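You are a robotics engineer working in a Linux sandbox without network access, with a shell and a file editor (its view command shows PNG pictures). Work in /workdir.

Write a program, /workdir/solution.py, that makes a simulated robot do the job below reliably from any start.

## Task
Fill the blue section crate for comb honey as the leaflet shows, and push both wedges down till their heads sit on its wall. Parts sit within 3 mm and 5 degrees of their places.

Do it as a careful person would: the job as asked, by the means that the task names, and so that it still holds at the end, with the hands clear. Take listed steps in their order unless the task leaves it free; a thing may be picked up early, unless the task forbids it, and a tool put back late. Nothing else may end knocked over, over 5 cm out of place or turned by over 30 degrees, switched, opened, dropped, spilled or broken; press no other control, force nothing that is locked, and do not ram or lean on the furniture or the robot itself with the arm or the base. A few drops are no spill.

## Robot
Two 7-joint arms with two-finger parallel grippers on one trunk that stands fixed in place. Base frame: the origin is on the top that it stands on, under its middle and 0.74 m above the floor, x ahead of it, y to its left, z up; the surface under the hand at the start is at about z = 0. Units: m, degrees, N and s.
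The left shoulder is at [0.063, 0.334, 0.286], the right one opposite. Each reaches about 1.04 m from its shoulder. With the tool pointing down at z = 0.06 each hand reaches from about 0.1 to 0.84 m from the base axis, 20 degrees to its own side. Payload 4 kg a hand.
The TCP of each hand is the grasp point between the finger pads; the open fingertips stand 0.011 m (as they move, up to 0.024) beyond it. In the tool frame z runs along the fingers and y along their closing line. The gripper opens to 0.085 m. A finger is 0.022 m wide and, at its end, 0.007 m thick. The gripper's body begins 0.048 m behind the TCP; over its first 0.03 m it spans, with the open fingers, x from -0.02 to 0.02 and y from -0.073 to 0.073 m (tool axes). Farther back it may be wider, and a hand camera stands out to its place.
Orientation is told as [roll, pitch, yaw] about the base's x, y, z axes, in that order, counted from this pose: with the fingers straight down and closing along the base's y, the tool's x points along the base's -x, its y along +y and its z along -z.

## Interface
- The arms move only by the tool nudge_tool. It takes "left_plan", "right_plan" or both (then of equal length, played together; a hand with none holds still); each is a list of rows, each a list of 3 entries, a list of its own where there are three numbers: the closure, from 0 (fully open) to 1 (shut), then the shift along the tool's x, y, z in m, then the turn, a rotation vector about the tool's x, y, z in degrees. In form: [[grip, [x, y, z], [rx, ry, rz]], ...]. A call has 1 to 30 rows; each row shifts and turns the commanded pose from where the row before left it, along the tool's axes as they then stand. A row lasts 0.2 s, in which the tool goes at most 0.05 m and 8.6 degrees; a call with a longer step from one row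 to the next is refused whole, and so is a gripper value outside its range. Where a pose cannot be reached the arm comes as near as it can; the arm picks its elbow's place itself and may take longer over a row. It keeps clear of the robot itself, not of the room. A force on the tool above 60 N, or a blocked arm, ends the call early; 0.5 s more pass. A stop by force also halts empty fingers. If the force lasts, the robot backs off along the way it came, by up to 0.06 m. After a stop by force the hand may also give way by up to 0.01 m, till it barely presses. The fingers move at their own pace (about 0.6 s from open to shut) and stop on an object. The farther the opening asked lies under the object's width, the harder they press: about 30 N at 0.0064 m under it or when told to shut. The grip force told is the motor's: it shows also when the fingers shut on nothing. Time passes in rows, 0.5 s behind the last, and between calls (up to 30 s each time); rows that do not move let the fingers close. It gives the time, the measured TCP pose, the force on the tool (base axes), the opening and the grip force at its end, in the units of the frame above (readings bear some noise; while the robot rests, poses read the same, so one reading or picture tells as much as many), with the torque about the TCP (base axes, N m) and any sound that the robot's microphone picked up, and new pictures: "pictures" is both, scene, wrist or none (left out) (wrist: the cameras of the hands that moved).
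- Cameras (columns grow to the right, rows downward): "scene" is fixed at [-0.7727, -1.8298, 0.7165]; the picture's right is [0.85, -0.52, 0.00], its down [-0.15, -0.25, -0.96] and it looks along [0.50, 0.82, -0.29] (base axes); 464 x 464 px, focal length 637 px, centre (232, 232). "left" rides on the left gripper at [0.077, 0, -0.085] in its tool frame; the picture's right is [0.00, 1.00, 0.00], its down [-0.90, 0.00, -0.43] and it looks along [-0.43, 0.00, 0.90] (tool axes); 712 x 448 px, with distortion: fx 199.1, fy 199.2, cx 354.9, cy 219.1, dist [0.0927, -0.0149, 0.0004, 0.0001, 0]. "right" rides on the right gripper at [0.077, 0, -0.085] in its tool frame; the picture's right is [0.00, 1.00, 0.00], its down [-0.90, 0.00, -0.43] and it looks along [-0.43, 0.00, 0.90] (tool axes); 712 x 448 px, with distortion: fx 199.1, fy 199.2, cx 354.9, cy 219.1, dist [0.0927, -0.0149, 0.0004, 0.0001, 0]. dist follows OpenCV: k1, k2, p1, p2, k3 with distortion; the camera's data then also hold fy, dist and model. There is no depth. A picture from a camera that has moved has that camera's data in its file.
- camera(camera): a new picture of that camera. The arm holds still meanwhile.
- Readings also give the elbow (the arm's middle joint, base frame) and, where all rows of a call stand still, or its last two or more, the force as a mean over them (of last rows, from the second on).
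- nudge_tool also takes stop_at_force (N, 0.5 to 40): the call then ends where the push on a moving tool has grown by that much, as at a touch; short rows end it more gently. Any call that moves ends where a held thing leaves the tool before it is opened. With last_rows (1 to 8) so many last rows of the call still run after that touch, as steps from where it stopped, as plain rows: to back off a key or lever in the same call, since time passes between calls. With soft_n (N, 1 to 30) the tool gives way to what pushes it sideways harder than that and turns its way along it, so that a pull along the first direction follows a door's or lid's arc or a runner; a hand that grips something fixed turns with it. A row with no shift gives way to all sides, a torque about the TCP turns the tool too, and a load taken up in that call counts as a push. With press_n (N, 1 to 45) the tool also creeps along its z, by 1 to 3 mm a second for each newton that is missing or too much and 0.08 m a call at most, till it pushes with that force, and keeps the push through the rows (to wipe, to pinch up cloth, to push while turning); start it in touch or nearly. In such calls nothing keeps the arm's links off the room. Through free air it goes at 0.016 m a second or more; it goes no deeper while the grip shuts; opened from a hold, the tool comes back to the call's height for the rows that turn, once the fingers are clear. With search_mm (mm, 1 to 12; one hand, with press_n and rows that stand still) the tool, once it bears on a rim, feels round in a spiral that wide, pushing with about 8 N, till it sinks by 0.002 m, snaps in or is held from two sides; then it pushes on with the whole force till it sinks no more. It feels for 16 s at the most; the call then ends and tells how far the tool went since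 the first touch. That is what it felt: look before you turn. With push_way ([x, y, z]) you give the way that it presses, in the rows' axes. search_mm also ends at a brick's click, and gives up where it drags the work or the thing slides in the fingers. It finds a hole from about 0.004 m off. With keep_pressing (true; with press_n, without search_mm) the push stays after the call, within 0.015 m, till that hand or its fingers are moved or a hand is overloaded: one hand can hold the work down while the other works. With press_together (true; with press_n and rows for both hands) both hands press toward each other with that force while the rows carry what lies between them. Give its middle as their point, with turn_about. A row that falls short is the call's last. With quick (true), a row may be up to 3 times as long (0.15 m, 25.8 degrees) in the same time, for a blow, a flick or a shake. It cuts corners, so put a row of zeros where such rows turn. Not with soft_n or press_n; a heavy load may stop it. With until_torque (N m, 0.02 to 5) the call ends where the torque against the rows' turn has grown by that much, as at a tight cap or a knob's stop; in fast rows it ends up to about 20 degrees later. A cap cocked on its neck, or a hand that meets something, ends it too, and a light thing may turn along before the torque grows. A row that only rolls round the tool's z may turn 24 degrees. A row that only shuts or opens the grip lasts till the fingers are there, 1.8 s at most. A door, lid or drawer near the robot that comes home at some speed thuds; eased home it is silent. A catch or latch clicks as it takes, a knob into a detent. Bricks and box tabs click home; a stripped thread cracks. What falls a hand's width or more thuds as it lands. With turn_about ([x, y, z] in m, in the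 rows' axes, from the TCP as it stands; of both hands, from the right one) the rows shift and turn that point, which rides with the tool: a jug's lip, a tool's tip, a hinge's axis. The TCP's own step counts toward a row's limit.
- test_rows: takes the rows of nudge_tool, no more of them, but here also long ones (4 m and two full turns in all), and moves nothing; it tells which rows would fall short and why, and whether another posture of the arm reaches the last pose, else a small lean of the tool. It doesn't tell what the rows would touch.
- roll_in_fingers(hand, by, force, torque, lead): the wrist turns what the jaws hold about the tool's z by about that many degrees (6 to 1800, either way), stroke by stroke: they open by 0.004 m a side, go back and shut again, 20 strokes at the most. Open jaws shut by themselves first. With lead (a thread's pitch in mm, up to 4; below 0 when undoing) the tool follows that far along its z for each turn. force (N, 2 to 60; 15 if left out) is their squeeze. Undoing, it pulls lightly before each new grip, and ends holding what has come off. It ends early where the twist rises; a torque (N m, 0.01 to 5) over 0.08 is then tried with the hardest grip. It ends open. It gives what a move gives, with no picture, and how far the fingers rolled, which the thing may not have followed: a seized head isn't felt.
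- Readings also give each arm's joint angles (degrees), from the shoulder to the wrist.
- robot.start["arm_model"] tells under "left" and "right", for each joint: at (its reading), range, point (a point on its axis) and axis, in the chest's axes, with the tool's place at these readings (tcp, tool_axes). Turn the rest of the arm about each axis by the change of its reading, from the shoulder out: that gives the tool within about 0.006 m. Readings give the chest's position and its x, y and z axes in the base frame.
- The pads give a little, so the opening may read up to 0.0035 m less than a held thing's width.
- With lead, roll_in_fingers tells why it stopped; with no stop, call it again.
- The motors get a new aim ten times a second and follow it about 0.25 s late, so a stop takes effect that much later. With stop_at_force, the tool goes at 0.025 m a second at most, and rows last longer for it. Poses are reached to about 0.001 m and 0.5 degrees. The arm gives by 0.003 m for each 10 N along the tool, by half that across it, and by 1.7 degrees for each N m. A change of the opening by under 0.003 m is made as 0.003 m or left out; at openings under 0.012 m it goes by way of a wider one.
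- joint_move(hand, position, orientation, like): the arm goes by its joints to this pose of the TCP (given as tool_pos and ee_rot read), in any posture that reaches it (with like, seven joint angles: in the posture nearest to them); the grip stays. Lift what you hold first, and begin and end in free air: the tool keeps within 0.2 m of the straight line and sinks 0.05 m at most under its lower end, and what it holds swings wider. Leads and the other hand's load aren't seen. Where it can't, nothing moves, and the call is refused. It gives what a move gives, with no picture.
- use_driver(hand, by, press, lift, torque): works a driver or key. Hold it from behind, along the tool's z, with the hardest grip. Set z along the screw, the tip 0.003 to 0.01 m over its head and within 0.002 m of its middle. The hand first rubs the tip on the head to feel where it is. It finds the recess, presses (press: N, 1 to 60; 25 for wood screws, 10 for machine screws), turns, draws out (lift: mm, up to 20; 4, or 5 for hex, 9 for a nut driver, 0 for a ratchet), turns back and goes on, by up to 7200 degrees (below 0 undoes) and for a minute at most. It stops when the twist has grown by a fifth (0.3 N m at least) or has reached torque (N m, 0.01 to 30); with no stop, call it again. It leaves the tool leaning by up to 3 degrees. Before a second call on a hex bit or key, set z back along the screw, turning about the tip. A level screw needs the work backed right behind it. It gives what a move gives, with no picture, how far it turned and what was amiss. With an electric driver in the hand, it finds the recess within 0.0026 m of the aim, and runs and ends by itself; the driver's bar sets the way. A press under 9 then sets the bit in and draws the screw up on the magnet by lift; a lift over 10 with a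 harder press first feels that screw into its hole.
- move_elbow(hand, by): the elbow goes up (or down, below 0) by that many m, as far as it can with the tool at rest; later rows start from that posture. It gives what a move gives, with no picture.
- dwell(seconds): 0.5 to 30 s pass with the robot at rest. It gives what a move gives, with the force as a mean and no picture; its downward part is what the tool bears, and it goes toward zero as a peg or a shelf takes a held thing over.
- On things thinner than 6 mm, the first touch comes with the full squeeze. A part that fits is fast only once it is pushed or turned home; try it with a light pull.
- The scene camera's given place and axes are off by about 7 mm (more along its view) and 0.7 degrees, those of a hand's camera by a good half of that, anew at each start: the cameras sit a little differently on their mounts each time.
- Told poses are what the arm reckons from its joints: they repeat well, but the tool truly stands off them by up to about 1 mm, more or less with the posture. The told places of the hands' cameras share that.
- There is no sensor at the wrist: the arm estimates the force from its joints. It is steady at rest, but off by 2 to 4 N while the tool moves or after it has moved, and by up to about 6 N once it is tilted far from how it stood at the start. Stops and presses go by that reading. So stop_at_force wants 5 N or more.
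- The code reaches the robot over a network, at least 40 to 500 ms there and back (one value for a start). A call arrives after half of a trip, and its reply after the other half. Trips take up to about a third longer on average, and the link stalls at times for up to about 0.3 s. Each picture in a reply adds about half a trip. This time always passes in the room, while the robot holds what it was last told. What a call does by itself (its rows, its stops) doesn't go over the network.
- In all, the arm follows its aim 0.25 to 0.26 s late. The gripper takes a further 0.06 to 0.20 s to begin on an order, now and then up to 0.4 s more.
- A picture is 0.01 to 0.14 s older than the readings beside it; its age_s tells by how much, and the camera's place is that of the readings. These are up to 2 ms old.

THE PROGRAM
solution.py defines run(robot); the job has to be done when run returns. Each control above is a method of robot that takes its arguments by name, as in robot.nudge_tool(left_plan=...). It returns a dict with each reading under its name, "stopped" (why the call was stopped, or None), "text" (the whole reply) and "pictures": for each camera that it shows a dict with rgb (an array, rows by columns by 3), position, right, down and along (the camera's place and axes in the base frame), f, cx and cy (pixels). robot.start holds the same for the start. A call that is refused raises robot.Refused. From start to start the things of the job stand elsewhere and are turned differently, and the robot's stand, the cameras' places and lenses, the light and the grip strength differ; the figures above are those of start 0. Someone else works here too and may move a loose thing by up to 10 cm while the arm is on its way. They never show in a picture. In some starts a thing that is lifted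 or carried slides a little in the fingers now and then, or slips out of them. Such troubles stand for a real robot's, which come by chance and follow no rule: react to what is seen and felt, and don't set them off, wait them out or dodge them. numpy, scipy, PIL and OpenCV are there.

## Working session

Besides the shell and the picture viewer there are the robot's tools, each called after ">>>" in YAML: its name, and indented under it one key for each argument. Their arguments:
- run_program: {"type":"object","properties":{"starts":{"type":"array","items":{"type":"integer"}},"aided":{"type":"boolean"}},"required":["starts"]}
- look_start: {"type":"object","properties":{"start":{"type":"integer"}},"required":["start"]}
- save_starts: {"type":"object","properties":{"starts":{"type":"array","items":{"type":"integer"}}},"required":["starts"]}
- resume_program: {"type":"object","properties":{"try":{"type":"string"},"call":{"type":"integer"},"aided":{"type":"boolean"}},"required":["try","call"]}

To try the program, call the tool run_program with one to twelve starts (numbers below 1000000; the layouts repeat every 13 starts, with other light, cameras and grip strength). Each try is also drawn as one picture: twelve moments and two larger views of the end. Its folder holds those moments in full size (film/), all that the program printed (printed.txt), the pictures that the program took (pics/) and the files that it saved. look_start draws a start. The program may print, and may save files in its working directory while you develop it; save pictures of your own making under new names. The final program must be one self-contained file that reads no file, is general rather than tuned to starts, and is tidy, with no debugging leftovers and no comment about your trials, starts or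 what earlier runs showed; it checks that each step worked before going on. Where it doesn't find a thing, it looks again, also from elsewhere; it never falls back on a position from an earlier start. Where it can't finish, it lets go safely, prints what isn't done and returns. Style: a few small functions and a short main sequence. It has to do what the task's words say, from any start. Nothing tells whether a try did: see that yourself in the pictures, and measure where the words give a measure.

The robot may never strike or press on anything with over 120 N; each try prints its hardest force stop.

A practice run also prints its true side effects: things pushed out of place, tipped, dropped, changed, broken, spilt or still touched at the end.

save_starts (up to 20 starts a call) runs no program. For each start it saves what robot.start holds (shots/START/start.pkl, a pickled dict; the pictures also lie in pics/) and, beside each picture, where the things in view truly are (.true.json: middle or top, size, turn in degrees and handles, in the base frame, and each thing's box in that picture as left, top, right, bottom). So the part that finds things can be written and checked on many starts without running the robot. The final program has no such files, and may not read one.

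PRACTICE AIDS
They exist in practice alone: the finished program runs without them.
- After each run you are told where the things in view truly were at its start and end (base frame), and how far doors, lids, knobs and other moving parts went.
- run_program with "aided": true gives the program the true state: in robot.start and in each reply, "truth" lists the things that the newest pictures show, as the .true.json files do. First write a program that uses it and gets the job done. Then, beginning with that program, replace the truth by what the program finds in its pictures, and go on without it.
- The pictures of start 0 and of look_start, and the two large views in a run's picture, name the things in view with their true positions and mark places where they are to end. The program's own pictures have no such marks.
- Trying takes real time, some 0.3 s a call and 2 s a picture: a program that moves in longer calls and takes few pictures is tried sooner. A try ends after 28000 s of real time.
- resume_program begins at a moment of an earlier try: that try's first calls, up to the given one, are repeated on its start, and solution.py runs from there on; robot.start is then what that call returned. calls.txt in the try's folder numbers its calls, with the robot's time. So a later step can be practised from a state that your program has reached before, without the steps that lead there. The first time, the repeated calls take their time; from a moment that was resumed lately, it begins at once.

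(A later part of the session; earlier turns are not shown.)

```bash
cd /workdir && cat src/f_robot.py src/g_planning.py
```

```text
# ---------------------------------------------------------------- moving and looking

ROW_LIMIT = np.array([0.046, 8.0])
LIFT, GAPE, RELEASE = 0.11, 0.011, 0.005


def straight(corners, step):
    """Poses along straight lines between the corners, a row apart."""
    poses = []
    for a, b in zip(corners, corners[1:]):
        count = int((apart(a, b) / (step, min(ROW_LIMIT[1], 400 * step))).max()) + 1
        poses += [a @ twist(between(a, b) * (i + 1) / count) for i in range(count)]
    return poses


class Arm:
    """One arm: its readings, the pose it was last told, and what it holds."""

    def __init__(self, robot, hand):
        self.robot, self.hand = robot, hand
        self.read(robot.start)
        self.aim, self.closure, self.load, self.hold = self.tool, 0.0, None, 0.0
        self.camera = Camera(robot.start["pictures"][hand], self.tool)
        self.free = View(self.camera, robot.start["pictures"][hand]["rgb"], self.tool, (), fingers(FULL_OPENING)).free

    def read(self, reply):
        position, angles, joints, self.opening, self.squeeze, force = (
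            reply[f"{self.hand}_{name}"] for name in
            ("tool_pos", "ee_rot", "joint angles", "gripper_width", "finger_force", "ft_force"))
        self.tool, self.joints, self.force = pose(*position, *angles) @ DOWN, np.array(joints), np.array(force)

    def points(self):
        """Points on the hand and on its load, in the tool's axes."""
        load = [apply(self.load.pose, self.load.shape.edges(0.015)[0])] if self.load else []
        return np.vstack([hand_points(self.opening)] + load)

    def held(self):
        """The load where it is in the room."""
        return Thing(self.load.kind, self.tool @ self.load.pose)

    def plan(self, poses):
        steps = [between(a, b) for a, b in zip([self.aim, *poses], poses)]
        return {f"{self.hand}_plan": [[self.closure, v[:3].tolist(), np.degrees(v[3:]).tolist()] for v in steps]}

    def arrived(self, reply, aim):
        """Takes in the reply to a move, and tells whether the tool got to its aim."""
        self.read(reply)
        there = not reply["stopped"] and (apart(aim, self.tool) < (0.012, 4)).all()
        self.aim = aim if there else self.tool
        self.check_hold()
        return there

    def check_hold(self):
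        if self.load and self.opening < self.hold - 0.002:
            self.dropped, self.load = self.held(), None
            raise Trouble(f"the {self.dropped.kind} slipped out")

    def follow(self, poses, **stops):
        """Moves through the poses, a row each. Tells whether a touch ended the move."""
        for i in range(0, len(poses), 30):
            reply = self.robot.nudge_tool(pictures="none", **self.plan(poses[i:i + 30]), **stops)
            if not self.arrived(reply, poses[i:i + 30][-1]):
                if stops and reply["stopped"]:
                    return True
                raise Trouble(f"the {self.hand} arm stopped short: {reply['stopped']}")
        return False

    def move(self, goal):
        self.follow(straight([self.aim, goal], ROW_LIMIT[0]))

    def feel(self, goals, step=0.005, force=10):
        """Moves slowly through the goals, allowing for how far the arm is off its aim. Tells whether it met nothing."""
        allowance = inv(self.tool) @ self.aim
        return not self.follow(straight([self.aim, *(goal @ allowance for goal in goals)], step), stop_at_force=force)

    def grip(self, opening):
        self.closure = float(np.clip(1 - opening / FULL_OPENING, 0, 1))
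        self.follow([self.aim])

    def take(self, part, width):
        self.grip(width - 0.008)
        if abs(self.opening - width) > min(0.004, width / 2):
            raise Trouble(f"the grip missed the {part.kind}")
        self.hold, self.load = self.opening, Thing(part.kind, aligned(inv(self.tool) @ part.pose, np.eye(3)[1], np.zeros(3)))
        self.load.pose[1, 3] = 0

    def release(self):
        """Opens the fingers a little and draws them off what they held."""
        away, self.load = self.held().pose[:3, 2] if self.load else UP, None
        self.grip(self.opening + RELEASE)
        self.feel([pose(*0.03 * away) @ self.tool])
        self.move(raised(self.aim, 0.05))

    def rise(self, height=0.15):
        """Goes straight up till hand and load are above a height."""
        self.feel([raised(self.tool, max(height - apply(self.tool, self.points())[:, 2].min(), 0))])

    def swing(self, joints):
        """Goes by the joints, in two halves where the tool's way bows much."""
        start, middle, goal = links(self.hand, np.linspace(self.joints, joints, 3))[2]
        ends = np.array([start[:3, 3], goal[:3, 3]])
        if norm(middle[:3, 3] - ends.mean(0)) > 0.12 or middle[2, 3] < ends[:, 2].min() - 0.025:
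            self.swing((self.joints + joints) / 2)
            return self.swing(joints)
        angles = Rotation.from_matrix((goal @ DOWN)[:3, :3]).as_euler("xyz", degrees=True)
        try:
            reply = self.robot.joint_move(hand=self.hand, position=goal[:3, 3].tolist(), orientation=angles.tolist(), like=joints.tolist())
        except self.robot.Refused as refusal:
            raise Trouble(f"the {self.hand} arm can't get there: {refusal}")
        if not self.arrived(reply, goal):
            raise Trouble(f"the {self.hand} arm stopped short: {reply['stopped']}")
        self.aim = self.tool


def joint_line(corners, step):
    pieces = [np.linspace(a, b, int(np.abs(b - a).max() / step) + 2)[1:] for a, b in zip(corners, corners[1:])]
    return np.vstack(pieces)


def detours(hand, start, goal, level):
    """Postures to try on the way between two: above the ends, with the upper arm upright, then random ones ever farther off.

    With level, the hand leans as it does at one of the ends and stays at about their height."""
    ends = links(hand, np.array([start, goal]))[2]
    for height in (0.02, 0.04, 0.08, 0.12, 0.18):
        yield from posture(hand, raised(ends, height))
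    for end, lean in product((start, goal), (0.5, 0)):
        yield end * (1, lean, 1, 1, 1, 1, 1)
    random = np.random.default_rng(0)
    for spread in np.linspace(0.2, 2, 500):
        joints = start + random.random() * (goal - start)
        shift, turned = spread * random.normal((0, 0, 0.04), 0.06), spread * random.normal(0, (0.15, 0.15, 0.6))
        tool = pose(*shift) @ links(hand, joints)[2][0] @ twist(np.r_[0, 0, 0, turned])
        if level:
            end = ends[random.integers(2)]
            R = tool[:2, :3] @ end[:2, :3].T
            yaw = np.degrees(np.arctan2(R[1, 0] - R[0, 1], R[0, 0] + R[1, 1]))
            tool = pose(*tool[:2, 3], ends[:, 2, 3].max() + 0.05 * random.random(), yaw=yaw) @ pose(*-end[:3, 3]) @ end
        yield posture(hand, tool, spread * random.normal(0, 8))[0]
        if spread > 0.5 and not level:
            yield joints + spread * random.normal(0, 15, 7)


def route(room, hand, start, goal, points, load=None, ease=1):
    """Postures from start to goal between which the arm keeps clear. Two trees grow till they meet.

    A load is carried low, level and away from the bench's edge; ease tells how strictly."""
    def gaps(joints):
        yield joint_room(joints).min()
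        tools = links(hand, joints)[2]
        if load:
            middle = apply(tools @ load.pose, load.shape.middle[None])[:, 0]
            yield -middle[:, 2].max()
            yield (tools @ load.pose)[:, 2, 2].min()
            yield BENCH_WIDTH - room.bench.depth(middle).max()
        yield room.thing_gap(tools, points).min()
        yield room.robot_gap(hand, joints, points).min()

    def clear(a, b):
        return all(gap >= need for step in (15, 2.5) for gap, need in zip(gaps(joint_line([a, b], step)), needed))

    def grown(tree, target):
        for branch in sorted(tree, key=lambda branch: norm(branch[-1] - target) + 20 * len(branch))[:3]:
            if clear(branch[-1], target):
                tree.append([*branch, target])
                return tree[-1]

    care = [(1, 0.02 * ease), (1, 0.01 * ease ** 2), (0.15, 0.01 * ease)] if load else []
    wanted, margin = np.transpose([(3, 1), *care, (0.025, 0.002), (0.025, 0.002)])
    needed = np.minimum(wanted, np.array(list(gaps(np.array([start, goal])))) - margin)
    if room.robot_gap(hand, goal, points)[0] < 0.015:
        raise Trouble(f"no room for the {hand} arm")
    if clear(start, goal):
        return [start, goal]
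    trees = [[start]], [[goal]]
    for via in detours(hand, start, goal, load and ease < 4):
        if np.isfinite(via).all() and clear(via, via):
            there, back = (grown(tree, via) for tree in trees)
            if there and back:
                corners = there + back[-2::-1]
                for i in range(len(corners) - 2, 0, -1):
                    if clear(corners[i - 1], corners[i + 1]):
                        del corners[i]
                return corners
    if load and ease < 16:
        return route(room, hand, start, goal, points, load, ease * 2.5)
    raise Trouble(f"no free way for the {hand} arm")


@lru_cache(None)
def lookout(hand, azimuth, radius, tilt, height, yaw=180):
    """A tool pose out from the shoulder that looks down; at the usual yaw the camera is on the far side."""
    side = 1 if hand == "left" else -1
    return pose(*SHOULDER[hand][:2], yaw=side * azimuth) @ pose(radius, 0, height, pitch=-tilt) @ pose(yaw=yaw) @ DOWN


class Cell:
    """The robot and what it knows of the bench."""

    def __init__(self, robot, steps):
        self.robot, self.steps, self.places = robot, steps, [place for group in steps for place in group]
        self.arms = {hand: Arm(robot, hand) for hand in HANDS}
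        self.scene_camera = Camera(robot.start["pictures"]["scene"], np.eye(4))
        self.things, self.misses, self.rest, self.centre = [], [], {}, None
        self.start_views = [self.view(name, picture) for name, picture in robot.start["pictures"].items()]
        self.bench = find_bench(self.start_views)

    def view(self, name, picture):
        rods, hands = list(MAST), {hand: (fingers(round(arm.opening, 3)), arm.tool) for hand, arm in self.arms.items()}
        for hand, arm in self.arms.items():
            rods += [(SHOULDER[hand] * (1, 1, 0), SHOULDER[hand], LINK_RADIUS)] + arm_rods(hand, arm.joints)[:2 if hand == name else 3]
        if name == "scene":
            return View(self.scene_camera, picture["rgb"], np.eye(4), [r for r in rods if r[0][2] < 0.8], None, hands.values())
        return View(self.arms[name].camera, picture["rgb"], self.arms[name].tool, rods, hands[name][0], [hands[other(name)]])

    def look(self, *arms):
        reply = self.robot.dwell(seconds=0.5)
        for arm in arms:
            arm.read(reply)
            arm.check_hold()
        return [self.view(arm.hand, self.robot.camera(camera=arm.hand)["pictures"][arm.hand]) for arm in arms]

    def room(self, hand, parked=False, more=()):
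        """What is in a hand's way now, or once the other arm is parked."""
        arm = self.arms[other(hand)]
        things = [*self.things, *more] + ([arm.held()] if arm.load else [])
        return Room(self.bench, things, self.rest[arm.hand] if parked else arm.joints)

    @property
    def crate(self):
        return next(thing for thing in self.things if thing.kind == "crate")

    def contents(self):
        return tuple(place.part for place in self.places if place.part)

    def pack(self, place, T):
        """Notes that a place is filled, with its part's pose in the crate's axes."""
        place.part = Thing(place.kind, T)
        self.crate.contents = self.contents()

    def travel(self, arm, goal):
        """Takes the arm through free air to a posture."""
        for joints in route(self.room(arm.hand), arm.hand, arm.joints, goal, arm.points(), arm.load)[1:]:
            arm.swing(joints)

    def clear_postures(self, hand, tools):
        """Those of the tool poses that an empty hand can take with room to spare, as postures."""
        room, points, joints = self.room(hand), hand_points(FULL_OPENING), posture(hand, tools)
        joints = joints[joint_room(joints) > 5]
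        return joints[(room.robot_gap(hand, joints, points) > 0.03) & (room.thing_gap(links(hand, joints)[2], points) > 0.04)]

    def park(self, arm):
        """Takes an arm out of the other one's way."""
        self.rest[arm.hand] = arm.joints
        for joints in self.clear_postures(arm.hand, [lookout(arm.hand, a, 0.3, 0, 0.34) for a in (90, 75, 60, 45, 30, 105, 120, 15, 0)])[:1]:
            self.rest[arm.hand] = joints
            if apart(links(arm.hand, joints)[2][0], arm.tool)[0] > 0.03:
                self.travel(arm, joints)

    def lookouts(self, centre, radius, count, hands=HANDS):
        """Postures, by hand, from which the cameras best see the bench round a centre."""
        cells = plane(0.08, radius / 8, centre, (radius, radius)).reshape(-1, 3)
        depth = self.bench.depth(cells)
        cells = cells[(norm(cells[:, :2] - centre) < radius) & (depth > 0.2) & (depth < BENCH_WIDTH)]
        options = []
        for hand in hands:
            arm = self.arms[hand]
            tools = [lookout(hand, *spot) for spot in product(range(-120, 151, 30), (0.3, 0.45), (0, 20), (0.28, 0.33))]
            for joints in self.clear_postures(hand, tools):
                local = apply(inv(links(hand, joints)[2][0] @ arm.camera.mount), cells)
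                worth = sample(arm.free, arm.camera.lens.pixels(local)[None])[0] * np.minimum(1, (0.35 / norm(local)) ** 2)
                options.append([hand, joints, worth])
        chosen, seen = {hand: [] for hand in hands}, 0
        for _ in range(min(count, len(options))):
            best = int(np.argmax([np.sqrt(seen + worth + 0.05).sum() for _, _, worth in options]))
            hand, joints, worth = options.pop(best)
            chosen[hand].append(joints)
            seen = seen + worth
            for option in options:
                if option[0] == hand and abs(option[1][0] - joints[0]) < 5:
                    option[2] = option[2] / 2
        return chosen

    def survey(self, centre, radius, count, hands=HANDS):
        """New views of the bench round a centre."""
        views = []
        for hand, postures in self.lookouts(centre, radius, count, hands).items():
            arm = self.arms[hand]
            for joints in sorted(postures, key=lambda joints: abs(joints[0] - arm.joints[0])):
                with suppress(Trouble):
                    self.travel(arm, joints)
                    views += self.look(arm)
            if len(hands) > 1:
                self.park(arm)
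        return views

    def side_posts(self, arm, facing, stages):
        """Postures from which an arm's camera sees a face from the side, the best first. Stages are pairs of room and target."""
        target, random = stages[0][1], np.random.default_rng(0)
        tools = np.tile(np.eye(4), (40000, 1, 1))
        tools[:, :3, :3] = Rotation.from_euler("zyz", random.uniform((0, 100, 0), (360, 180, 360), (len(tools), 3)), degrees=True).as_matrix()
        tools[:, :3, 3] = target * (1, 1, 0) + random.uniform((-0.5, -0.5, 0.16), (0.5, 0.5, 0.34), (len(tools), 3))
        joints = posture(arm.hand, tools)
        tools, joints = tools[joint_room(joints) > 10], joints[joint_room(joints) > 10]
        frames, spread = tools @ arm.camera.mount, target + 0.08 * np.vstack([np.eye(3), -np.eye(3)])
        free = sample(arm.free, arm.camera.lens.pixels(apply(inv(frames), spread))).mean(1)
        distance, sight = norm(frames[:, :3, 3] - target), unit(frames[:, :3, 3] - target)
        worth = free ** 3 * (0.3 * norm(sight[:, :2]) + np.abs(sight @ facing)) / np.maximum(distance, 0.27)
        worth *= ramp(sight[:, 2], -0.2, 0.35) * (1 - np.abs(joints - arm.joints).max(1) / 600)
        for i in np.argsort(-worth)[:(worth > 0.3).sum()]:
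            rays = [apply(inv(tools[i]), np.linspace(aim + 0.1 * sight[i], frames[i, :3, 3], 25)) for _, aim in stages]
            if all(room.robot_gap(arm.hand, joints[i], points)[0] > gap and room.thing_gap(tools[i], points)[0] > gap
                   for (room, _), ray in zip(stages, rays) for points, gap in ((arm.points(), 0.045), (ray, 0.01))):
                yield joints[i]

# ---------------------------------------------------------------- planning

def at(x, y, z, roll=0.0, pitch=0.0):
    return pose(x * MM, y * MM, z * MM, roll, pitch)


@dataclass(eq=False)
class Place:
    """Where a part belongs, in the crate's axes: x along it, -y towards the wall with the ribs."""
    name: str
    kind: str
    pose: np.ndarray
    part: Thing = None

    def way(self, side, beside):
        """The part's poses on its way in, in legs, from above the crate to where it is let go.

        Each tight gap is entered one side at a time: the part is set lightly against that side before it passes the other.
        A board dips the end at which it is held, a section uses the separator and its neighbour."""
        x, y, z = self.pose[:3, 3] / MM
        away, against, dip = -3 * side, 1.6 * side, 3 * side
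        if self.kind == "separator":
            return [[at(0, y, 110)], [at(0, y, 81)], [at(0, y, 58), at(away, y, 38, pitch=dip)],
                    [at(away, y, 24, pitch=dip), at(against, y, 24, pitch=dip), at(against, y, 18)], [at(0, y, z + 0.3)]]
        if self.kind == "follower":
            return [[at(away, y - 10, 130)], [at(away, y - 10, 86, pitch=dip), at(away, y - 4, 86, pitch=dip)],
                    [at(away, y - 4, 74.5, pitch=dip), at(against, y - 4, 74.5, pitch=dip), at(against, y - 4, 67)],
                    [at(0, y - 3, 9)], [at(0, y + 0.4, z + 0.5)]]
        if self.kind == "wedge":
            return [[at(x, y - 4, 120)], [at(x, y - 4, 81), at(x, y + 3.3, 81)], [at(x, y + 3.3, 72), at(x, y + 0.6, z + 29)]]
        clear, down, last = x + np.sign(x) * np.array((3, -1.2, -0.3) if beside else (-3.5, -3.5, 0.5))
        if y > 0:
            return [[at(clear, y + 3, 125)], [at(clear, y + 3, 83)], [at(down, y - 1.4, 81), at(down, y - 1.4, 68)],
                    [at((down + x) / 2, y - 0.3, 10)], [at(last, y - 0.3, z + 0.3)]]
        # The front row leans outward, which leaves room for a finger between the rows.
        legs = [[(clear, 118)], [(clear, 78)], [(down, 76), (down, 63)], [((down + x) / 2, 5)], [(last, 0)]]
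        return [[at(u, y, z + 3.6, roll=8) @ at(0, 0, up) for u, up in leg] for leg in legs]

    def tools(self, grasp, beside=False):
        """The tool's poses on that way, for a tool pose in the place's axes."""
        return [[T @ grasp for T in leg] for leg in self.way(1 if grasp[0, 3] > 0 else -1, beside)]


def leaflet_steps():
    """The places, in groups that are filled one after the other."""
    return [[Place("the separator", "separator", at(0, 11, 13.5))],
            [Place("a section of the back row", "section", at(x, 37, 5)) for x in (-54.5, 54.5)],
            [Place("a section of the front row", "section", at(x, -15, 5)) for x in (-54.5, 54.5)],
            [Place("the follower", "follower", at(0, -44, 5))],
            [Place("a wedge", "wedge", at(x, -59.5, 23)) for x in (-65, 65)]]


@dataclass(eq=False)
class Grasp:
    """The tool's pose in a part's axes."""
    pose: np.ndarray
    width: float
    effort: float


# For each kind: the turn from its y to the closing line, its width there, and how deep and where along its top it is taken.
HOLDS = {"section": [(0, 0.048, 0.022, (0, 0.025, -0.025, 0.042, -0.042))],
         "separator": [(0, 0.003, 0.027, (0, 0.06, -0.06, 0.085, -0.085))],
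         "follower": [(0, 0.01, 0.024, (0,))], "wedge": [(90, 0.024, 0.026, (0,)), (0, 0.02, 0.026, (0,))]}


@lru_cache
def grasps(kind):
    found = []
    for turned, width, depth, offsets in HOLDS[kind]:
        for offset, tilt, side, deep in product(offsets, range(-70, 71, 10), (0, 180), (depth, 0.018)):
            tips = SHAPES[kind].high[2] - deep + 0.011 * abs(np.sin(np.radians(tilt)))
            T = pose(yaw=turned) @ pose(offset, 0, tips, pitch=tilt) @ pose(yaw=side) @ DOWN @ pose(z=-fingertip(width))
            camera_below = max(0, -T[2, 0])
            found.append(Grasp(T, width, abs(tilt) / 10 + abs(offset) / 0.025 + 4 * camera_below + 3 * (deep < depth)))
    return sorted(found, key=lambda grasp: grasp.effort)


def passage(room, hand, tools, opening):
    """How awkward it is for a hand to pass these tool poses, and the posture to begin in."""
    options = [(np.inf, None)]
    for swivel in (0, 20, -20, 40, -40):
        joints = posture(hand, tools, swivel)
        play = joint_room(joints).min()
        if play > 4 and np.ptp(joints, axis=0).max() < 90 and abs(swivel) / 10 < options[-1][0]:
            gap = room.robot_gap(hand, joints, hand_points(opening)).min()
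            if gap > 0.022:
                options.append((abs(swivel) / 10 + 5 * ramp(gap, 0.06, 0.022) + 3 * ramp(play, 15, 4), joints[0]))
    effort, joints = min(options, key=lambda option: option[0])
    gap = -1 if joints is None else room.thing_gap(tools, hand_points(opening, 0.005)).min()
    return (effort + 3 * ramp(gap, 0.005, 0.001), joints) if gap > 0.001 else (np.inf, None)


@dataclass
class Plan:
    effort: float
    part: Thing = None
    place: Place = None
    hand: str = None
    grasp: Grasp = None
    flip: np.ndarray = None
    over_part: np.ndarray = None
    over_place: np.ndarray = None


def plan_next(cell):
    """How to bring the next part in, chosen so that the others of its kind can still reach their places."""
    group = next(group for group in cell.steps if not all(place.part for place in group))
    kind = group[0].kind
    empty = [place for place in cell.places if place.kind == kind and not place.part]
    parts = [thing for thing in cell.things if thing.kind == kind]
    earlier = [Thing(kind, cell.crate.pose @ place.pose) for place in group if not place.part]

    @lru_cache(None)
    def fetch(part, grasp, hand):
        tools = np.array([raised(part.pose @ grasp.pose, height) for height in (LIFT, 0.025, 0)])
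        return passage(cell.room(hand, parked=True), hand, tools, grasp.width + GAPE)

    @lru_cache(None)
    def bring(place, grasp, hand, flip):
        room = cell.room(hand, parked=True, more=[] if place in group else earlier)
        tools = cell.crate.pose @ np.array([leg[0] for leg in place.tools(pose(yaw=flip) @ grasp.pose)[:-1]] + place.tools(pose(yaw=flip) @ grasp.pose)[-1])
        return passage(room, hand, tools, grasp.width + RELEASE)

    @lru_cache(None)
    def pair(part, place):
        best = Plan(100, part, place)
        for grasp, hand, flip in product(grasps(kind), HANDS, (0,) if kind == "wedge" else (0, 180)):
            if grasp.effort < best.effort and grasp.effort + fetch(part, grasp, hand)[0] < best.effort:
                (first, over_part), (second, over_place) = fetch(part, grasp, hand), bring(place, grasp, hand, flip)
                swing = 0 if over_place is None else np.abs(over_part - over_place).max() / 120
                again = sum(miss.part is part and miss.hand == hand and apart(miss.grasp.pose, grasp.pose)[1] < 25 for miss in cell.misses)
                plan = Plan(grasp.effort + first + second + swing + 5 * again, part, place, hand, grasp, pose(yaw=flip), over_part, over_place)
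                best = min(best, plan, key=lambda plan: plan.effort)
        return best

    orders = [[pair(part, place) for part, place in zip(order, empty)] for order in permutations(parts)]
    for order in sorted(orders, key=lambda order: sum(plan.effort for plan in order)):
        for plan in sorted(order, key=lambda plan: -plan.effort):
            if plan.hand and plan.place in group:
                return plan
    raise Trouble(f"no arm can bring {group[0].name} in")


def plan_press(cell, wedge):
    """The hand, its posture above a wedge, and the tool pose at which shut fingertips meet the wedge's top."""
    best = np.inf, None, None, None
    for hand, yaw, tilt in product(HANDS, range(0, 360, 30), (0, 15, -15, 30, -30)):
        lean = pose(yaw=yaw) @ pose(pitch=tilt) @ DOWN @ pose(z=-fingertip(0))
        tool = cell.crate.pose @ wedge.pose @ pose(z=SHAPES["wedge"].high[2] + 0.011 * abs(np.sin(np.radians(tilt)))) @ lean
        if abs(tilt) / 5 < best[0]:
            effort, joints = passage(cell.room(hand, parked=True), hand, np.array([raised(tool, up) for up in (0.08, 0.02, 0.006)]), 0)
            if joints is not None:
                effort += abs(tilt) / 5 + np.abs(joints - cell.arms[hand].joints).max() / 120
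                best = min(best, (effort, hand, joints, inv(cell.crate.pose) @ tool), key=lambda option: option[0])
    if not best[1]:
        raise Trouble("no arm can press a wedge")
    return best[1:]
```

```bash
cd /workdir && cat src/h_job.py; cat dev/hooks.py dev/build.py dev/lib.py dev/droplist.py dev/drops.py
```

```text
# ---------------------------------------------------------------- knowing where things are

STOCK = {"crate": 1, "section": 4, "separator": 1, "follower": 1, "wedge rack": 1, "wedge": 2}


def park_both(cell):
    views = []
    for arm in sorted(cell.arms.values(), key=lambda arm: -abs(arm.tool[1, 3])):
        cell.park(arm)
        views += cell.look(arm)
    return views


def blue_spot(views, bench):
    grid = plane(0.05, 0.01)
    blue = sum(ndimage.gaussian_filter(view.shows("blue", grid), 5) for view in views)
    return grid.reshape(-1, 3)[(blue * (bench.depth(grid) > 0.26)).argmax(), :2]


def get_bearings(cell):
    """Finds the bench and the crate's whereabouts, and learns how the hands' cameras sit and see. Gives the views taken."""
    for arm in cell.arms.values():
        arm.rise(LEAFLET_HEIGHT + 0.03)
    views = cell.start_views + park_both(cell)
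    cell.bench = find_bench(views)
    cell.centre = blue_spot(views, cell.bench)
    views += cell.survey(cell.centre, 0.48, 7)
    for arm in cell.arms.values():
        calibrate(arm.camera, views)
        balance(arm.camera, views, cell.bench)
    cell.bench, cell.start_views = find_bench(views), None
    return [view for view in views if view.camera is not cell.scene_camera]


def missing(cell, kind):
    return STOCK[kind] - sum(thing.kind == kind for holder in cell.things for thing in (holder, *holder.contents))


def search(cell, views):
    """Adds the missing things that the views show."""
    for kind in STOCK:
        if missing(cell, kind) and kind == "wedge":
            for rack in [thing for thing in cell.things if thing.kind == "wedge rack"]:
                cell.things += wedges_in(rack, views, [thing for thing in cell.things if thing is not rack])
        elif missing(cell, kind):
            model = Thing(kind, None, cell.contents() if kind == "crate" else ())
            cell.things += find(views, model, missing(cell, kind), cell.things, cell.bench, cell.centre, 0.6, TURNED_MOUNT)
            fit(views, dict.fromkeys(cell.things, STANDING), (), TURNED_MOUNT, BLURS[2:])
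        if kind == "crate" and not missing(cell, kind):
            cell.centre = cell.crate.pose[:2, 3]


def take_stock(cell):
    """Looks the bench over. Forgets what isn't where it was, and searches for what is missing, if need be from other places."""
    views = get_bearings(cell) if cell.start_views else park_both(cell) + cell.survey(cell.centre, 0.48, 7)
    for thing in list(cell.things):
        try:
            locate(cell, views, thing)
        except Trouble:
            cell.things.remove(thing)
    for aside in (0, 0.3, -0.3, None):
        search(cell, views)
        if not any(missing(cell, kind) for kind in STOCK):
            return find_leaflets(cell.bench, views, cell.things)
        if aside is not None:
            views += cell.survey(cell.centre + aside * cell.bench.frame[:2, 1], 0.25, 4)
    raise Trouble("can't find the " + " and the ".join(kind for kind in STOCK if missing(cell, kind)))


def locate(cell, views, thing):
    """Corrects the pose of a standing thing."""
    others = [t for t in cell.things if t is not thing] + [arm.held() for arm in cell.arms.values() if arm.load]
    share, seen = best_fit(views, around(replace(thing, pose=aligned(thing.pose, UP, thing.pose[:3, 3]))), others, OTHER_ARM)
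    if share < SEEN:
        raise Trouble(f"the {thing.kind} isn't where it was")
    thing.pose = seen.pose


def locate_load(cell, views, arm):
    """Corrects how the load sits in the fingers, where it may have slid and swung."""
    closing, pads, crate = np.abs(arm.load.pose[1, :3]), arm.tool @ pose(z=0.012), cell.crate
    firm, loose = (slack(*(0.5 + 6 * k * (1 - closing)), *(0.4 + 4 * k * closing)) for k in (0, 1 if len(views) > 1 else 0.2))
    slides = [(0, 0, firm, BLURS), (0, 0, loose, BLURS[2:]), (0, 0, loose, BLURS)]
    slides += [(drop, turned, loose, BLURS) for turned in (0, 8, -8, 16, -16, 26, -26, 38, -38) for drop in (0.003, 0.01)]
    guesses = (({Thing(arm.load.kind, raised(pads @ pose(pitch=turned) @ inv(pads) @ arm.held().pose, -drop)): play,
                 replace(crate): slack(1, 1, 1, 0.2, 0.2, 0.5)}, blurs) for drop, turned, play, blurs in slides)
    share, held, seen = best_fit(views, guesses, [thing for thing in cell.things if thing is not crate], OTHER_ARM, 3)
    if share < SEEN:
        raise Trouble(f"lost sight of the {held.kind} in the hand")
    arm.load.pose = inv(arm.tool) @ crate.pose @ inv(seen.pose) @ held.pose


def seated(cell, views, place):
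    """Measures a packed part against the crate, and tells whether it sits in its place."""
    crate = replace(cell.crate, contents=tuple(part for part in cell.crate.contents if part is not place.part))
    guesses = [({Thing(place.kind, raised(crate.pose @ place.pose, up)): SEATED, replace(crate): SEATED}, blurs)
               for up, blurs in ((0, BLURS[2:]), (0, BLURS), (0.008, BLURS))]
    share, part, crate = best_fit(views, guesses, [thing for thing in cell.things if thing.kind != "crate"], OTHER_ARM)
    seen = inv(crate.pose) @ part.pose
    if share > SEEN:
        cell.pack(place, seen)
    return share > SEEN and (apart(seen, place.pose) < (0.003, 5)).all()


# ---------------------------------------------------------------- the job

ATTEMPTS = 6


def pick(cell, plan):
    arm, part, width = cell.arms[plan.hand], plan.part, plan.grasp.width
    cell.park(cell.arms[other(plan.hand)])
    arm.grip(width + GAPE)
    cell.travel(arm, plan.over_part)
    for height in (0.03, 0):
        locate(cell, cell.look(arm), part)
        if not arm.feel([raised(part.pose @ plan.grasp.pose, height)]):
            raise Trouble(f"the hand met something at the {part.kind}")
    arm.take(part, width)
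    cell.things.remove(part)
    if not arm.feel([raised(arm.tool, 0.06)]):
        raise Trouble(f"the {part.kind} is stuck")
    arm.move(raised(arm.aim, LIFT - 0.06))


def put_back(cell, plan):
    """Sets the held part down where it was taken."""
    arm = cell.arms[plan.hand]
    cell.travel(arm, plan.over_part)
    arm.feel([raised(plan.part.pose @ inv(arm.load.pose), height) for height in (0.07, 0.001)])
    arm.release()
    cell.things.append(plan.part)


def post_watcher(cell, arm, tools):
    """Brings the free hand to where it sees the load from the side, while the arm passes these tool poses."""
    watcher = cell.arms[other(arm.hand)]
    watcher.grip(FULL_OPENING)
    now, low = cell.room(watcher.hand), posture(arm.hand, tools[-1])[0]
    stages = [(now, arm.held().middle - 0.04 * UP)]
    if np.isfinite(low).all():
        stages.append((replace(now, other_arm=low), tools[-1][:3, 3] * (1, 1, 0) + 0.085 * UP))
    for joints in islice(cell.side_posts(watcher, arm.tool[:3, 1], stages), 4):
        with suppress(Trouble):
            cell.travel(watcher, joints)
            return [watcher]
    return []


def misfit(cell, eyes, goal):
    """Looks, and tells how far the load's farthest corner is from where a pose in the crate's axes puts it."""
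    views, arm = cell.look(*eyes), eyes[0]
    locate(cell, views, cell.crate)
    locate_load(cell, views, arm)
    corners = arm.load.shape.corners.reshape(-1, 3)
    return norm(apply(arm.held().pose, corners) - apply(cell.crate.pose @ goal, corners)).max()


def lower(cell, eyes, legs):
    """Takes the load through the legs of its way in, with a look after each. Tells whether it arrived; if not, it backs out."""
    arm, passed = eyes[0], legs[0][:1]

    def carry(leg):
        return arm.feel([cell.crate.pose @ T @ inv(arm.load.pose) for T in leg], 0.004)

    misfit(cell, eyes, legs[0][0])
    for leg in legs:
        free = carry(leg)
        off = misfit(cell, eyes, leg[-1])
        if free and 0.002 < off and (len(passed) < 3 or len(leg) == 1):
            free = carry(leg[-1:])
            off = misfit(cell, eyes, leg[-1])
        if off > (0.007 if leg is legs[-1] and arm.load.kind == "wedge" else 0.004) or not (free or leg is legs[-1]):
            carry(passed[::-1])
            return False
        passed = passed + leg
    return True


def insert(cell, plan):
    arm, place = cell.arms[plan.hand], plan.place
    cell.travel(arm, plan.over_place)
    beside = any(mate.part for group in cell.steps if place in group for mate in group)
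    planned = place.tools(plan.flip @ plan.grasp.pose, beside)
    eyes = [arm] + post_watcher(cell, arm, [cell.crate.pose @ leg[-1] for leg in planned])
    legs = [[T @ inv(plan.grasp.pose) for T in leg] for leg in planned]
    if not any(lower(cell, eyes, legs) for _ in range(3)):
        raise Trouble(f"the {place.kind} doesn't go in")
    arm.release()
    cell.pack(place, place.pose)
    seated(cell, cell.look(*eyes), place)


def fetch_next(cell):
    """Brings the next part into the crate. If that fails with the part still in the hand, it goes back."""
    plan = plan_next(cell)
    arm = cell.arms[plan.hand]
    try:
        pick(cell, plan)
        insert(cell, plan)
    except Trouble:
        cell.misses.append(plan)
        with suppress(Trouble):
            if arm.load:
                arm.rise()
                cell.park(cell.arms[other(plan.hand)])
                put_back(cell, plan)
        raise


def press(cell, place):
    """Pushes a wedge down with the shut fingertips till they feel its head sit on the wall."""
    hand, above, touch = plan_press(cell, place)
    arm = cell.arms[hand]
    cell.park(cell.arms[other(hand)])
    arm.grip(0)
    cell.travel(arm, above)
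    locate(cell, cell.look(arm), cell.crate)
    seat = cell.crate.pose @ touch
    arm.feel([raised(seat, 0.035)])
    for force in (20, 35):
        arm.feel([raised(seat, -0.0004 * force)], 0.003, force)
        left = arm.tool[2, 3] - seat[2, 3]
        arm.move(raised(seat, max(left, 0) + 0.005))
        if left < 0.002:
            return arm.move(raised(seat, 0.08))
    raise Trouble("a wedge doesn't go down")


def free_hands(cell):
    for arm in cell.arms.values():
        with suppress(Trouble):
            if arm.squeeze > 5:
                arm.release()
            arm.rise()


def run(robot):
    cell = Cell(robot, leaflet_steps())
    for _ in range(ATTEMPTS):
        try:
            take_stock(cell)
            while not all(place.part for place in cell.places):
                fetch_next(cell)
            for place in cell.steps[-1]:
                press(cell, place)
            views = cell.survey(cell.crate.pose[:2, 3], 0.15, 4)
            locate(cell, views, cell.crate)
            undone = [place.name for place in cell.places if not seated(cell, views, place)]
            break
        except Trouble as trouble:
            print("Trouble:", trouble)
            undone = [place.name for place in cell.places if not place.part] or ["a wedge"]
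            free_hands(cell)
    print("Not in its place: " + ", ".join(undone) if undone else "The crate is filled and wedged.")

# ================================================================ dev hooks
import pickle as _pk, time as _tm, sys as _sys
np.set_printoptions(precision=3, suppress=True, linewidth=200, legacy='1.25')
_N=[0]; _T0=_tm.time(); _LAST={'t':0,'calls':0}; _LOG=open('log.txt','w')
def log(*a): print(f"[{_LAST['t']:.0f}]",*a,file=_LOG,flush=True)
def _md(v): return ' '.join(f'{x:.1f}' for x in np.r_[v[:3]*1000,np.degrees(v[3:])])
def _wrap(owner,name):
    def deco(f):
        if owner is None: old=globals()[name]; globals()[name]=lambda *a,**k:f(old,*a,**k)
        else: old=getattr(owner,name); setattr(owner,name,lambda *a,**k:f(old,*a,**k))
    return deco
@_wrap(Cell,'view')
def _(old,self,name,picture):
    v=old(self,name,picture); v.n=_N[0]; _N[0]+=1; _LAST['cell']=self
    arms={h:dict(tool=a.tool,joints=a.joints,opening=a.opening,mount=a.camera.mount,cast=a.camera.cast,load=a.load and (a.load.kind,a.load.pose)) for h,a in self.arms.items()}
    _pk.dump(dict(name=name,picture=picture,arms=arms,things=[(t.kind,t.pose,[(c.kind,c.pose) for c in t.contents]) for t in self.things],bench=hasattr(self,'bench') and (self.bench.frame,self.bench.stations,self.bench.feet),truth=_LAST.get('truth'),t=_LAST['t']),open(f'v{v.n:03d}.pkl','wb'))
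    return v
@_wrap(Cell,'look')
def _(old,self,*arm):
    class R:
        def __getattr__(s,n): return getattr(robot,n)
        def camera(s,**k):
            r=robot.camera(**k); _LAST['truth']=r.get('truth'); return r
    robot=self.robot; self.robot=R()
    try: return old(self,*arm)
    finally: self.robot=robot
@_wrap(Arm,'read')
def _(old,self,reply):
    old(self,reply); _LAST['t']=reply['time']
    if reply['stopped']: log('  STOP',self.hand,reply['stopped'],'tool',self.tool[:3,3],'F',self.force,'w',self.opening)
    for l in reply['text'].split('\n'):
        if any(k in l for k in('sound','thud','click','short','slip','left the')): log('  TEXT',l[:200])
@_wrap(Cell,'travel')
def _(old,self,arm,goal):
    old(self,arm,goal); log('  travel',arm.hand,goal.round(),'off',(arm.joints-goal).round())
@_wrap(Arm,'swing')
def _(old,self,j):
    old(self,j)
    if norm(links(self.hand,self.joints)[0]-links(self.hand,j)[0])[0]>0.03: log('  SWING OFF',self.hand,j.round(),(self.joints-j).round())
@_wrap(Arm,'feel')
def _(old,self,goal,*a,**k):
    r=old(self,goal,*a,**k); log('  feel',r,'off',_md(between(goal[-1],self.tool)),'F',self.force); return r
@_wrap(Arm,'grip')
def _(old,self,w):
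    old(self,w); log(f'  grip {w*1000:.1f} -> {self.opening*1000:.1f} {self.squeeze}N')
@_wrap(None,'examine')
def _(old,views,slacks,*a,**k):
    before={t:t.pose for t in slacks}; r=old(views,slacks,*a,**k); cell=_LAST['cell']
    if len(views)<=2:
        crate=next((t for t in slacks if t.kind=='crate'),None)
        log(f'  v{views[0].n}{"+"*(len(views)-1)}',' | '.join(f"{t.kind[:3]} {s:.2f} "+(f"at {_md(between(crate.pose,t.pose@pose(yaw=180*((inv(crate.pose)@t.pose)[0,0]<0))))} " if crate and t is not crate else '')+(f"moved {_md(between(before[t],t.pose))}" if len(slacks)==1 or (len(slacks)==2 and t is not crate) else '') for t,s in zip(slacks,r)))
    return r
@_wrap(None,'plan_next')
def _(old,*a,**k):
    p=old(*a,**k); log('PLAN',p.place.name,p.place.pose[:2,3],p.hand,f'effort {p.effort:.1f} part',p.part.pose[:3,3],'grasp',p.grasp.pose[:3,3],'z',p.grasp.pose[:3,2],'x',p.grasp.pose[:3,0],'real',round(_tm.time()-_T0),'cpu',round(_tm.process_time()),'MB',__import__('resource').getrusage(0).ru_maxrss//1000); return p
@_wrap(None,'seated')
def _(old,cell,views,place):
    r=old(cell,views,place); log('SEATED' if r else 'UNSEATED',place.kind,_md(between(place.pose,place.part.pose))); return r
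@_wrap(None,'take_stock')
def _(old,cell):
    log('STOCK'); old(cell); log('  stock:',' | '.join(f'{t.kind} {t.pose[:3,3]} {np.degrees(np.arctan2(t.pose[1,0],t.pose[0,0])):.0f}' for t in cell.things))
@_wrap(Trouble,'__init__')
def _(old,self,*a):
    old(self,*a); log('TROUBLE',*a)
@_wrap(None,'misfit')
def _(old,cell,eyes,goal):
    r=old(cell,eyes,goal); log(f'  misfit {r*1000:.1f}:',_md(between(cell.crate.pose@goal@pose(yaw=180*(goal[0,0]<0)),eyes[0].held().pose@pose(yaw=180*(goal[0,0]<0))))); return r
import glob,sys
s=''.join(open(f).read().rstrip('\n')+'\n\n' for f in sorted(glob.glob('/workdir/src/*.py'))).rstrip('\n')+'\n'
for f in sys.argv[1:]: s+=open('/workdir/dev/'+f+'.py').read()
open('/workdir/solution.py','w').write(s); compile(s,'s','exec'); print(len(s.split('\n')),'lines')
import glob,pickle,sys,json
sys.path.insert(0,'/workdir/dev')
for f in sorted(glob.glob('/workdir/src/*.py')): exec(compile(open(f).read(),f,'exec'))
from lay import layout,WALL
np.set_printoptions(precision=3,suppress=True,linewidth=200)
from types import SimpleNamespace as NS
K={'section crate':'crate','honey section':'section','slotted separator':'separator','follower board':'follower','wedge':'wedge','wedge rack':'wedge rack','board rack':'board rack'}
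def true_things(s):
    return [Thing(K[t['name']],pose(t['centre'][0],t['centre'][1],t['foot_top_z'][0],yaw=t['yaw'])) for t in layout(s%13) if K.get(t['name']) in SHAPES]
def load_run(run,which=None,told=False):
    """views of a run, rebuilt offline"""
    fs=sorted(glob.glob(f'/workdir/runs/{run}/v*.pkl')); cams={}; views=[]
    for i,f in enumerate(fs):
        if i>2 and which is not None and i not in which: continue
        d=pickle.load(open(f,'rb')); n=d['name']
        if n not in cams: cams[n]=Camera(d['picture'],np.eye(4) if n=='scene' else d['arms'][n]['tool'])
        if which is not None and i not in which: continue
        c=NS(arms={h:NS(camera=cams.get(h),**a) for h,a in d['arms'].items()},scene_camera=cams.get('scene'))
        v=Cell.view(c,n,d['picture']); v.d=d; v.n=i; v.name=n
        if told and n!='scene': v.carrier=told_frame(d['picture'])@inv(cams[n].mount)
        views.append(v)
    return views
def draw(view,things,scale=2,others=(),box=None):
    im=cv2.resize(view.rgb[...,::-1].astype(np.uint8),None,fx=scale,fy=scale,interpolation=cv2.INTER_CUBIC)
    for t in things:
        tr=Trace(view,t,[*things,*others],2)
        if not tr.count: continue
        sure=tr.pull(np.zeros(12),0.5)[1]/tr.weight
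        for p,s in zip((tr.pixels+0.5)*scale-0.5,sure): cv2.circle(im,tuple(int(round(x)) for x in p),0 if scale<3 else 1,(0,255,0) if s>0.5 else (255,0,255),-1)
    return im[::-1,::-1].copy() if view.camera.lens.size[0]>500 else im
def tile(ims,cols,out='/tmp/m.png'):
    H=max(i.shape[0] for i in ims);W=max(i.shape[1] for i in ims)
    ims=[np.pad(i,((0,H-i.shape[0]),(0,W-i.shape[1]),(0,0))) for i in ims]
    while len(ims)%cols: ims.append(ims[0]*0)
    cv2.imwrite(out,np.vstack([np.hstack(ims[i:i+cols]) for i in range(0,len(ims),cols)]).astype(np.uint8))
def mmdeg(v): return np.r_[v[:3]*1000,np.degrees(v[3:])].round(2)
SURVEYS=sorted((g.split('/')[-1] for g in glob.glob('/workdir/runs/009_*')+glob.glob('/workdir/runs/010_*')),key=lambda r:int(r.split('start')[1])%13)
def start_of(run): return int(run.split('start')[1])
def load_view(run,n):
    """one view with the state it was taken in -> view, things, held"""
    import os
    run=glob.glob(f'/workdir/runs/{run}*')[0] if '/' not in run and not os.path.isdir(f'/workdir/runs/{run}') else f'/workdir/runs/{run}'
    d=pickle.load(open(f'{run}/v{n:03d}.pkl','rb')); name=d['name']; a=d['arms'][name]
    cam=Camera(d['picture'],a['tool']); cam.mount=a['mount']; cam.cast=a.get('cast',cam.cast)
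    c=NS(arms={h:NS(camera=cam,**x) for h,x in d['arms'].items()})
    v=Cell.view(c,name,d['picture']); v.d=d; v.n=n; v.name=name
    things=[Thing(t[0],t[1],tuple(Thing(*c) for c in t[2]) if len(t)>2 else ()) for t in d['things']]
    return v,things,a['load'] and Thing(a['load'][0],a['tool']@a['load'][1])
exec(open('/workdir/dev/lib.py').read())
import re,ast
def drops(pat='017_*'):
    for r in sorted(glob.glob('/workdir/runs/'+pat),key=start_of):
        cur=None
        for l in open(r+'/log.txt'):
            m=re.search(r'DROP (\w+) first view (\d+) pose (.*)',l)
            if m: cur=(r.split('/')[-1],m[1],int(m[2]),np.array(ast.literal_eval(m[3])))
            m=re.search(r'DROPEND (\d+)',l)
            if m and cur: yield cur[0],cur[1],range(cur[2],int(m[1])),cur[3]; cur=None
def truths(run,ns,kind=None):
    seen=[]
    for n in ns:
        for t in pickle.load(open(f'/workdir/runs/{run}/v{n:03d}.pkl','rb'))['truth'] or ():
            if 'size' in t and (kind is None or K.get(t['name'])==kind) and not any(s['name']==t['name'] and norm(np.subtract(s['centre'],t['centre']))<0.004 for s in seen): seen.append(t)
    return seen
if __name__=='__main__':
    for run,kind,ns,T in drops():
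        d=pickle.load(open(f'/workdir/runs/{run}/v{ns[0]:03d}.pkl','rb')); b=Bench(*d['bench']); mid=Thing(kind,T).middle
        before=truths(run,range(3,ns[0]),kind); new=[t for t in truths(run,ns,kind) if not any(norm(np.subtract(s['centre'],t['centre']))<0.004 for s in before)]
        print(run[4:],kind[:3],ns[0],f'h {T[2,3]:.2f} depth {b.depth(mid):.2f} ->',' ; '.join(f"d {norm((t['centre']-mid)[:2]):.2f} z {t['centre'][2]:.3f} tilt {t['tilt']:.0f}" for t in new))

# ---- dev: drops parts on their way and looks at them
def run(robot):
    cell=Cell(robot,leaflet_steps()); take_stock(cell)
    rnd=np.random.default_rng(int(abs(robot.start['left_tool_pos'][0]+robot.start['right_tool_pos'][1])*1e5))
    keep=rnd.choice([0,0,2,4]); n=0
    while not all(p.part for p in cell.places):
        n+=1
        try:
            if n<=keep: fetch_next(cell); continue
            plan=plan_next(cell)
        except Trouble: free_hands(cell); break
        arm=cell.arms[plan.hand]
        try:
            pick(cell,plan)
            way=joint_line(route(cell.room(arm.hand),arm.hand,arm.joints,plan.over_place,arm.points(),arm.load),1)
            k=min(int(rnd.uniform(0.0,1.15)*len(way)),len(way)-1); cell.travel(arm,way[k])
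            d=links(arm.hand,way[min(k+4,len(way)-1)])[2][0][:3,3]-arm.tool[:3,3]; d=unit(d)*0.018*(norm(d)>0.004)
            held=arm.held(); arm.load=None; a=arm.closure; arm.closure=max(0,a-0.1)
            arm.follow([pose(*d*i)@arm.aim for i in (1,2,3,3)])
            log('DROP',held.kind,'first view',_N[0],'pose',held.pose.round(4).tolist())
            arm.grip(FULL_OPENING); park_both(cell); cell.survey(held.middle[:2],0.15,6); log('DROPEND',_N[0])
        except Trouble: free_hands(cell)
        if plan.part in cell.things: cell.things.remove(plan.part)
        cell.places.remove(plan.place); [g.remove(plan.place) for g in cell.steps if plan.place in g]
```

```bash
cd /workdir && export OMP_NUM_THREADS=1 && python dev/droplist.py 2>&1 | cut -c1-140; grep -h UNSEATED runs/01[3-6]*/log.txt | awk '{print $3}' | sort | uniq -c; grep -h "UNSEATED [sf]" runs/01[3-6]*/log.txt | head -20; cat dev/show.py dev/ed.py
```

```text
start2 sep 14 h 0.12 depth 0.46 -> d 0.03 z 0.089 tilt 30
start2 sec 24 h 0.14 depth 0.43 -> d 0.05 z 0.054 tilt 0 ; d 0.04 z 0.054 tilt 0
start2 sec 34 h 0.12 depth 0.50 -> d 0.11 z 0.073 tilt 18
start2 sec 44 h 0.11 depth 0.44 -> d 0.20 z 0.047 tilt 90
start2 sec 54 h 0.11 depth 0.59 -> d 0.01 z 0.054 tilt 0
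start2 fol 64 h 0.14 depth 0.52 -> d 0.02 z 0.143 tilt 0
start2 wed 74 h 0.12 depth 0.61 -> d 0.07 z 0.010 tilt 90
start2 wed 84 h 0.12 depth 0.53 -> d 0.13 z 0.012 tilt 90
start4 sep 14 h 0.13 depth 0.44 -> d 0.01 z 0.021 tilt 57
start4 sec 24 h 0.12 depth 0.50 -> d 0.76 z -0.716 tilt 90
start4 sec 34 h 0.13 depth 0.41 -> d 0.09 z 0.059 tilt 90
start4 sec 44 h 0.12 depth 0.56 -> d 0.06 z 0.024 tilt 90
start4 sec 54 h 0.11 depth 0.59 -> d 0.08 z 0.024 tilt 90
start4 fol 64 h 0.15 depth 0.42 -> d 0.04 z 0.033 tilt 69
start4 wed 74 h 0.12 depth 0.55 -> d 0.01 z 0.012 tilt 90
start4 wed 84 h 0.12 depth 0.56 -> d 0.07 z 0.015 tilt 85
start5 sep 14 h 0.11 depth 0.57 -> d 0.00 z 0.051 tilt 0
start5 sec 24 h 0.14 depth 0.54 -> d 0.20 z 0.024 tilt 90
start5 sec 34 h 0.13 depth 0.51 -> d 0.08 z 0.104 tilt 138
start5 sec 44 h 0.13 depth 0.62 -> d 0.56 z -0.716 tilt 90
start5 sec 54 h 0.12 depth 0.59 -> d 0.92 z -0.716 tilt 90 ; d 0.03 z 0.059 tilt 90
start5 fol 64 h 0.13 depth 0.54 -> d 0.16 z 0.005 tilt 90
start5 wed 74 h 0.12 depth 0.49 -> d 0.11 z 0.022 tilt 108
start5 wed 84 h 0.12 depth 0.64 -> d 0.04 z 0.045 tilt 30
start6 sep 14 h 0.14 depth 0.41 -> d 0.04 z 0.008 tilt 87
start6 sec 24 h 0.13 depth 0.49 -> d 0.16 z 0.026 tilt 91 ; d 0.13 z 0.054 tilt 0
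start6 sec 34 h 0.13 depth 0.43 -> d 0.11 z 0.059 tilt 90
start6 sec 44 h 0.12 depth 0.33 -> d 0.13 z 0.024 tilt 90
start6 sec 54 h 0.11 depth 0.53 -> d 0.15 z 0.024 tilt 90 ; d 0.06 z 0.054 tilt 90
start6 fol 64 h 0.13 depth 0.30 -> d 0.08 z 0.049 tilt 48
start6 wed 74 h 0.12 depth 0.36 -> d 0.03 z 0.015 tilt 82
start6 wed 84 h 0.12 depth 0.41 -> d 0.05 z 0.018 tilt 93
start8 sec 46 h 0.13 depth 0.41 -> d 0.07 z 0.105 tilt 96
start8 sec 56 h 0.13 depth 0.50 -> d 0.03 z 0.059 tilt 0 ; d 0.12 z 0.078 tilt 64
start8 sec 66 h 0.12 depth 0.55 -> d 0.11 z 0.029 tilt 89
start8 wed 78 h 0.13 depth 0.59 -> d 0.04 z 0.012 tilt 90
start8 wed 88 h 0.12 depth 0.61 -> d 0.06 z 0.012 tilt 90
start9 sec 78 h 0.13 depth 0.56 -> d 0.01 z 0.121 tilt 48
start9 fol 88 h 0.13 depth 0.40 -> d 0.05 z 0.068 tilt 67
start9 wed 98 h 0.11 depth 0.46 -> d 0.05 z 0.025 tilt 100
start9 wed 108 h 0.12 depth 0.54 -> d 0.07 z 0.012 tilt 90
start10 sec 78 h 0.14 depth 0.63 -> d 0.08 z 0.024 tilt 90
start10 fol 88 h 0.14 depth 0.45 -> d 0.05 z 0.039 tilt 59
start10 wed 98 h 0.12 depth 0.44 -> d 0.03 z 0.018 tilt 90
start10 wed 108 h 0.12 depth 0.55 -> 
start11 sep 14 h 0.13 depth 0.50 -> d 0.04 z 0.077 tilt 90
start11 sec 24 h 0.11 depth 0.58 -> d 0.18 z 0.054 tilt 0 ; d 0.45 z -0.716 tilt 90
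start11 sec 34 h 0.11 depth 0.47 -> d 0.02 z 0.054 tilt 0
start11 sec 46 h 0.11 depth 0.63 -> d 0.28 z -0.716 tilt 90
start11 fol 56 h 0.13 depth 0.54 -> d 0.10 z 0.060 tilt 90
start11 wed 67 h 0.13 depth 0.57 -> d 0.05 z 0.010 tilt 90
start13 sec 46 h 0.12 depth 0.46 -> d 0.17 z 0.054 tilt 0 ; d 0.06 z 0.115 tilt 72
start13 sec 56 h 0.13 depth 0.39 -> d 0.31 z 0.024 tilt 90 ; d 0.10 z 0.105 tilt 90
start13 sec 66 h 0.13 depth 0.38 -> d 0.20 z 0.059 tilt 0 ; d 0.09 z 0.105 tilt 90 ; d 0.21 z 0.024 tilt 90
start13 fol 76 h 0.13 depth 0.33 -> d 0.04 z 0.038 tilt 90
      1 section
      2 separator
      1 wedge
[1677] UNSEATED separator 0.3 -3.6 -0.1 0.2 0.1 0.2
[1677] UNSEATED section -0.6 -3.0 -0.4 0.2 -0.0 -0.1
[1318] UNSEATED separator -0.2 0.1 7.6 0.1 -0.0 -0.1
# show.py scale cols run:n ...   (state as before the look)
exec(open('/workdir/dev/lib.py').read())
ims=[]
for a in sys.argv[3:]:
    run,ns=a.split(':')
    for n in ns.split(','):
        v,th,held=load_view(run,int(n)); k=float(sys.argv[1])
        im=draw(v,th+([held] if held else []),k); im=im[:,int(130*k):-int(130*k)].copy(); cv2.putText(im,f'{run}:{n}',(3,14),0,0.5,(255,255,255),1); ims.append(im)
tile(ims,int(sys.argv[2]))
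def sub(p,*pairs):
    p='/workdir/'+p; s=open(p).read()
    for a,b in pairs:
        assert a in s,(p,a)
        s=s.replace(a,b)
    open(p,'w').write(s)
def cut(p,a,b,new):
    """replace from marker a up to marker b (None: the end)"""
    p='/workdir/'+p; s=open(p).read(); i=s.index(a); j=len(s) if b is None else s.index(b,i+1)
    open(p,'w').write(s[:i]+new+s[j:])
```

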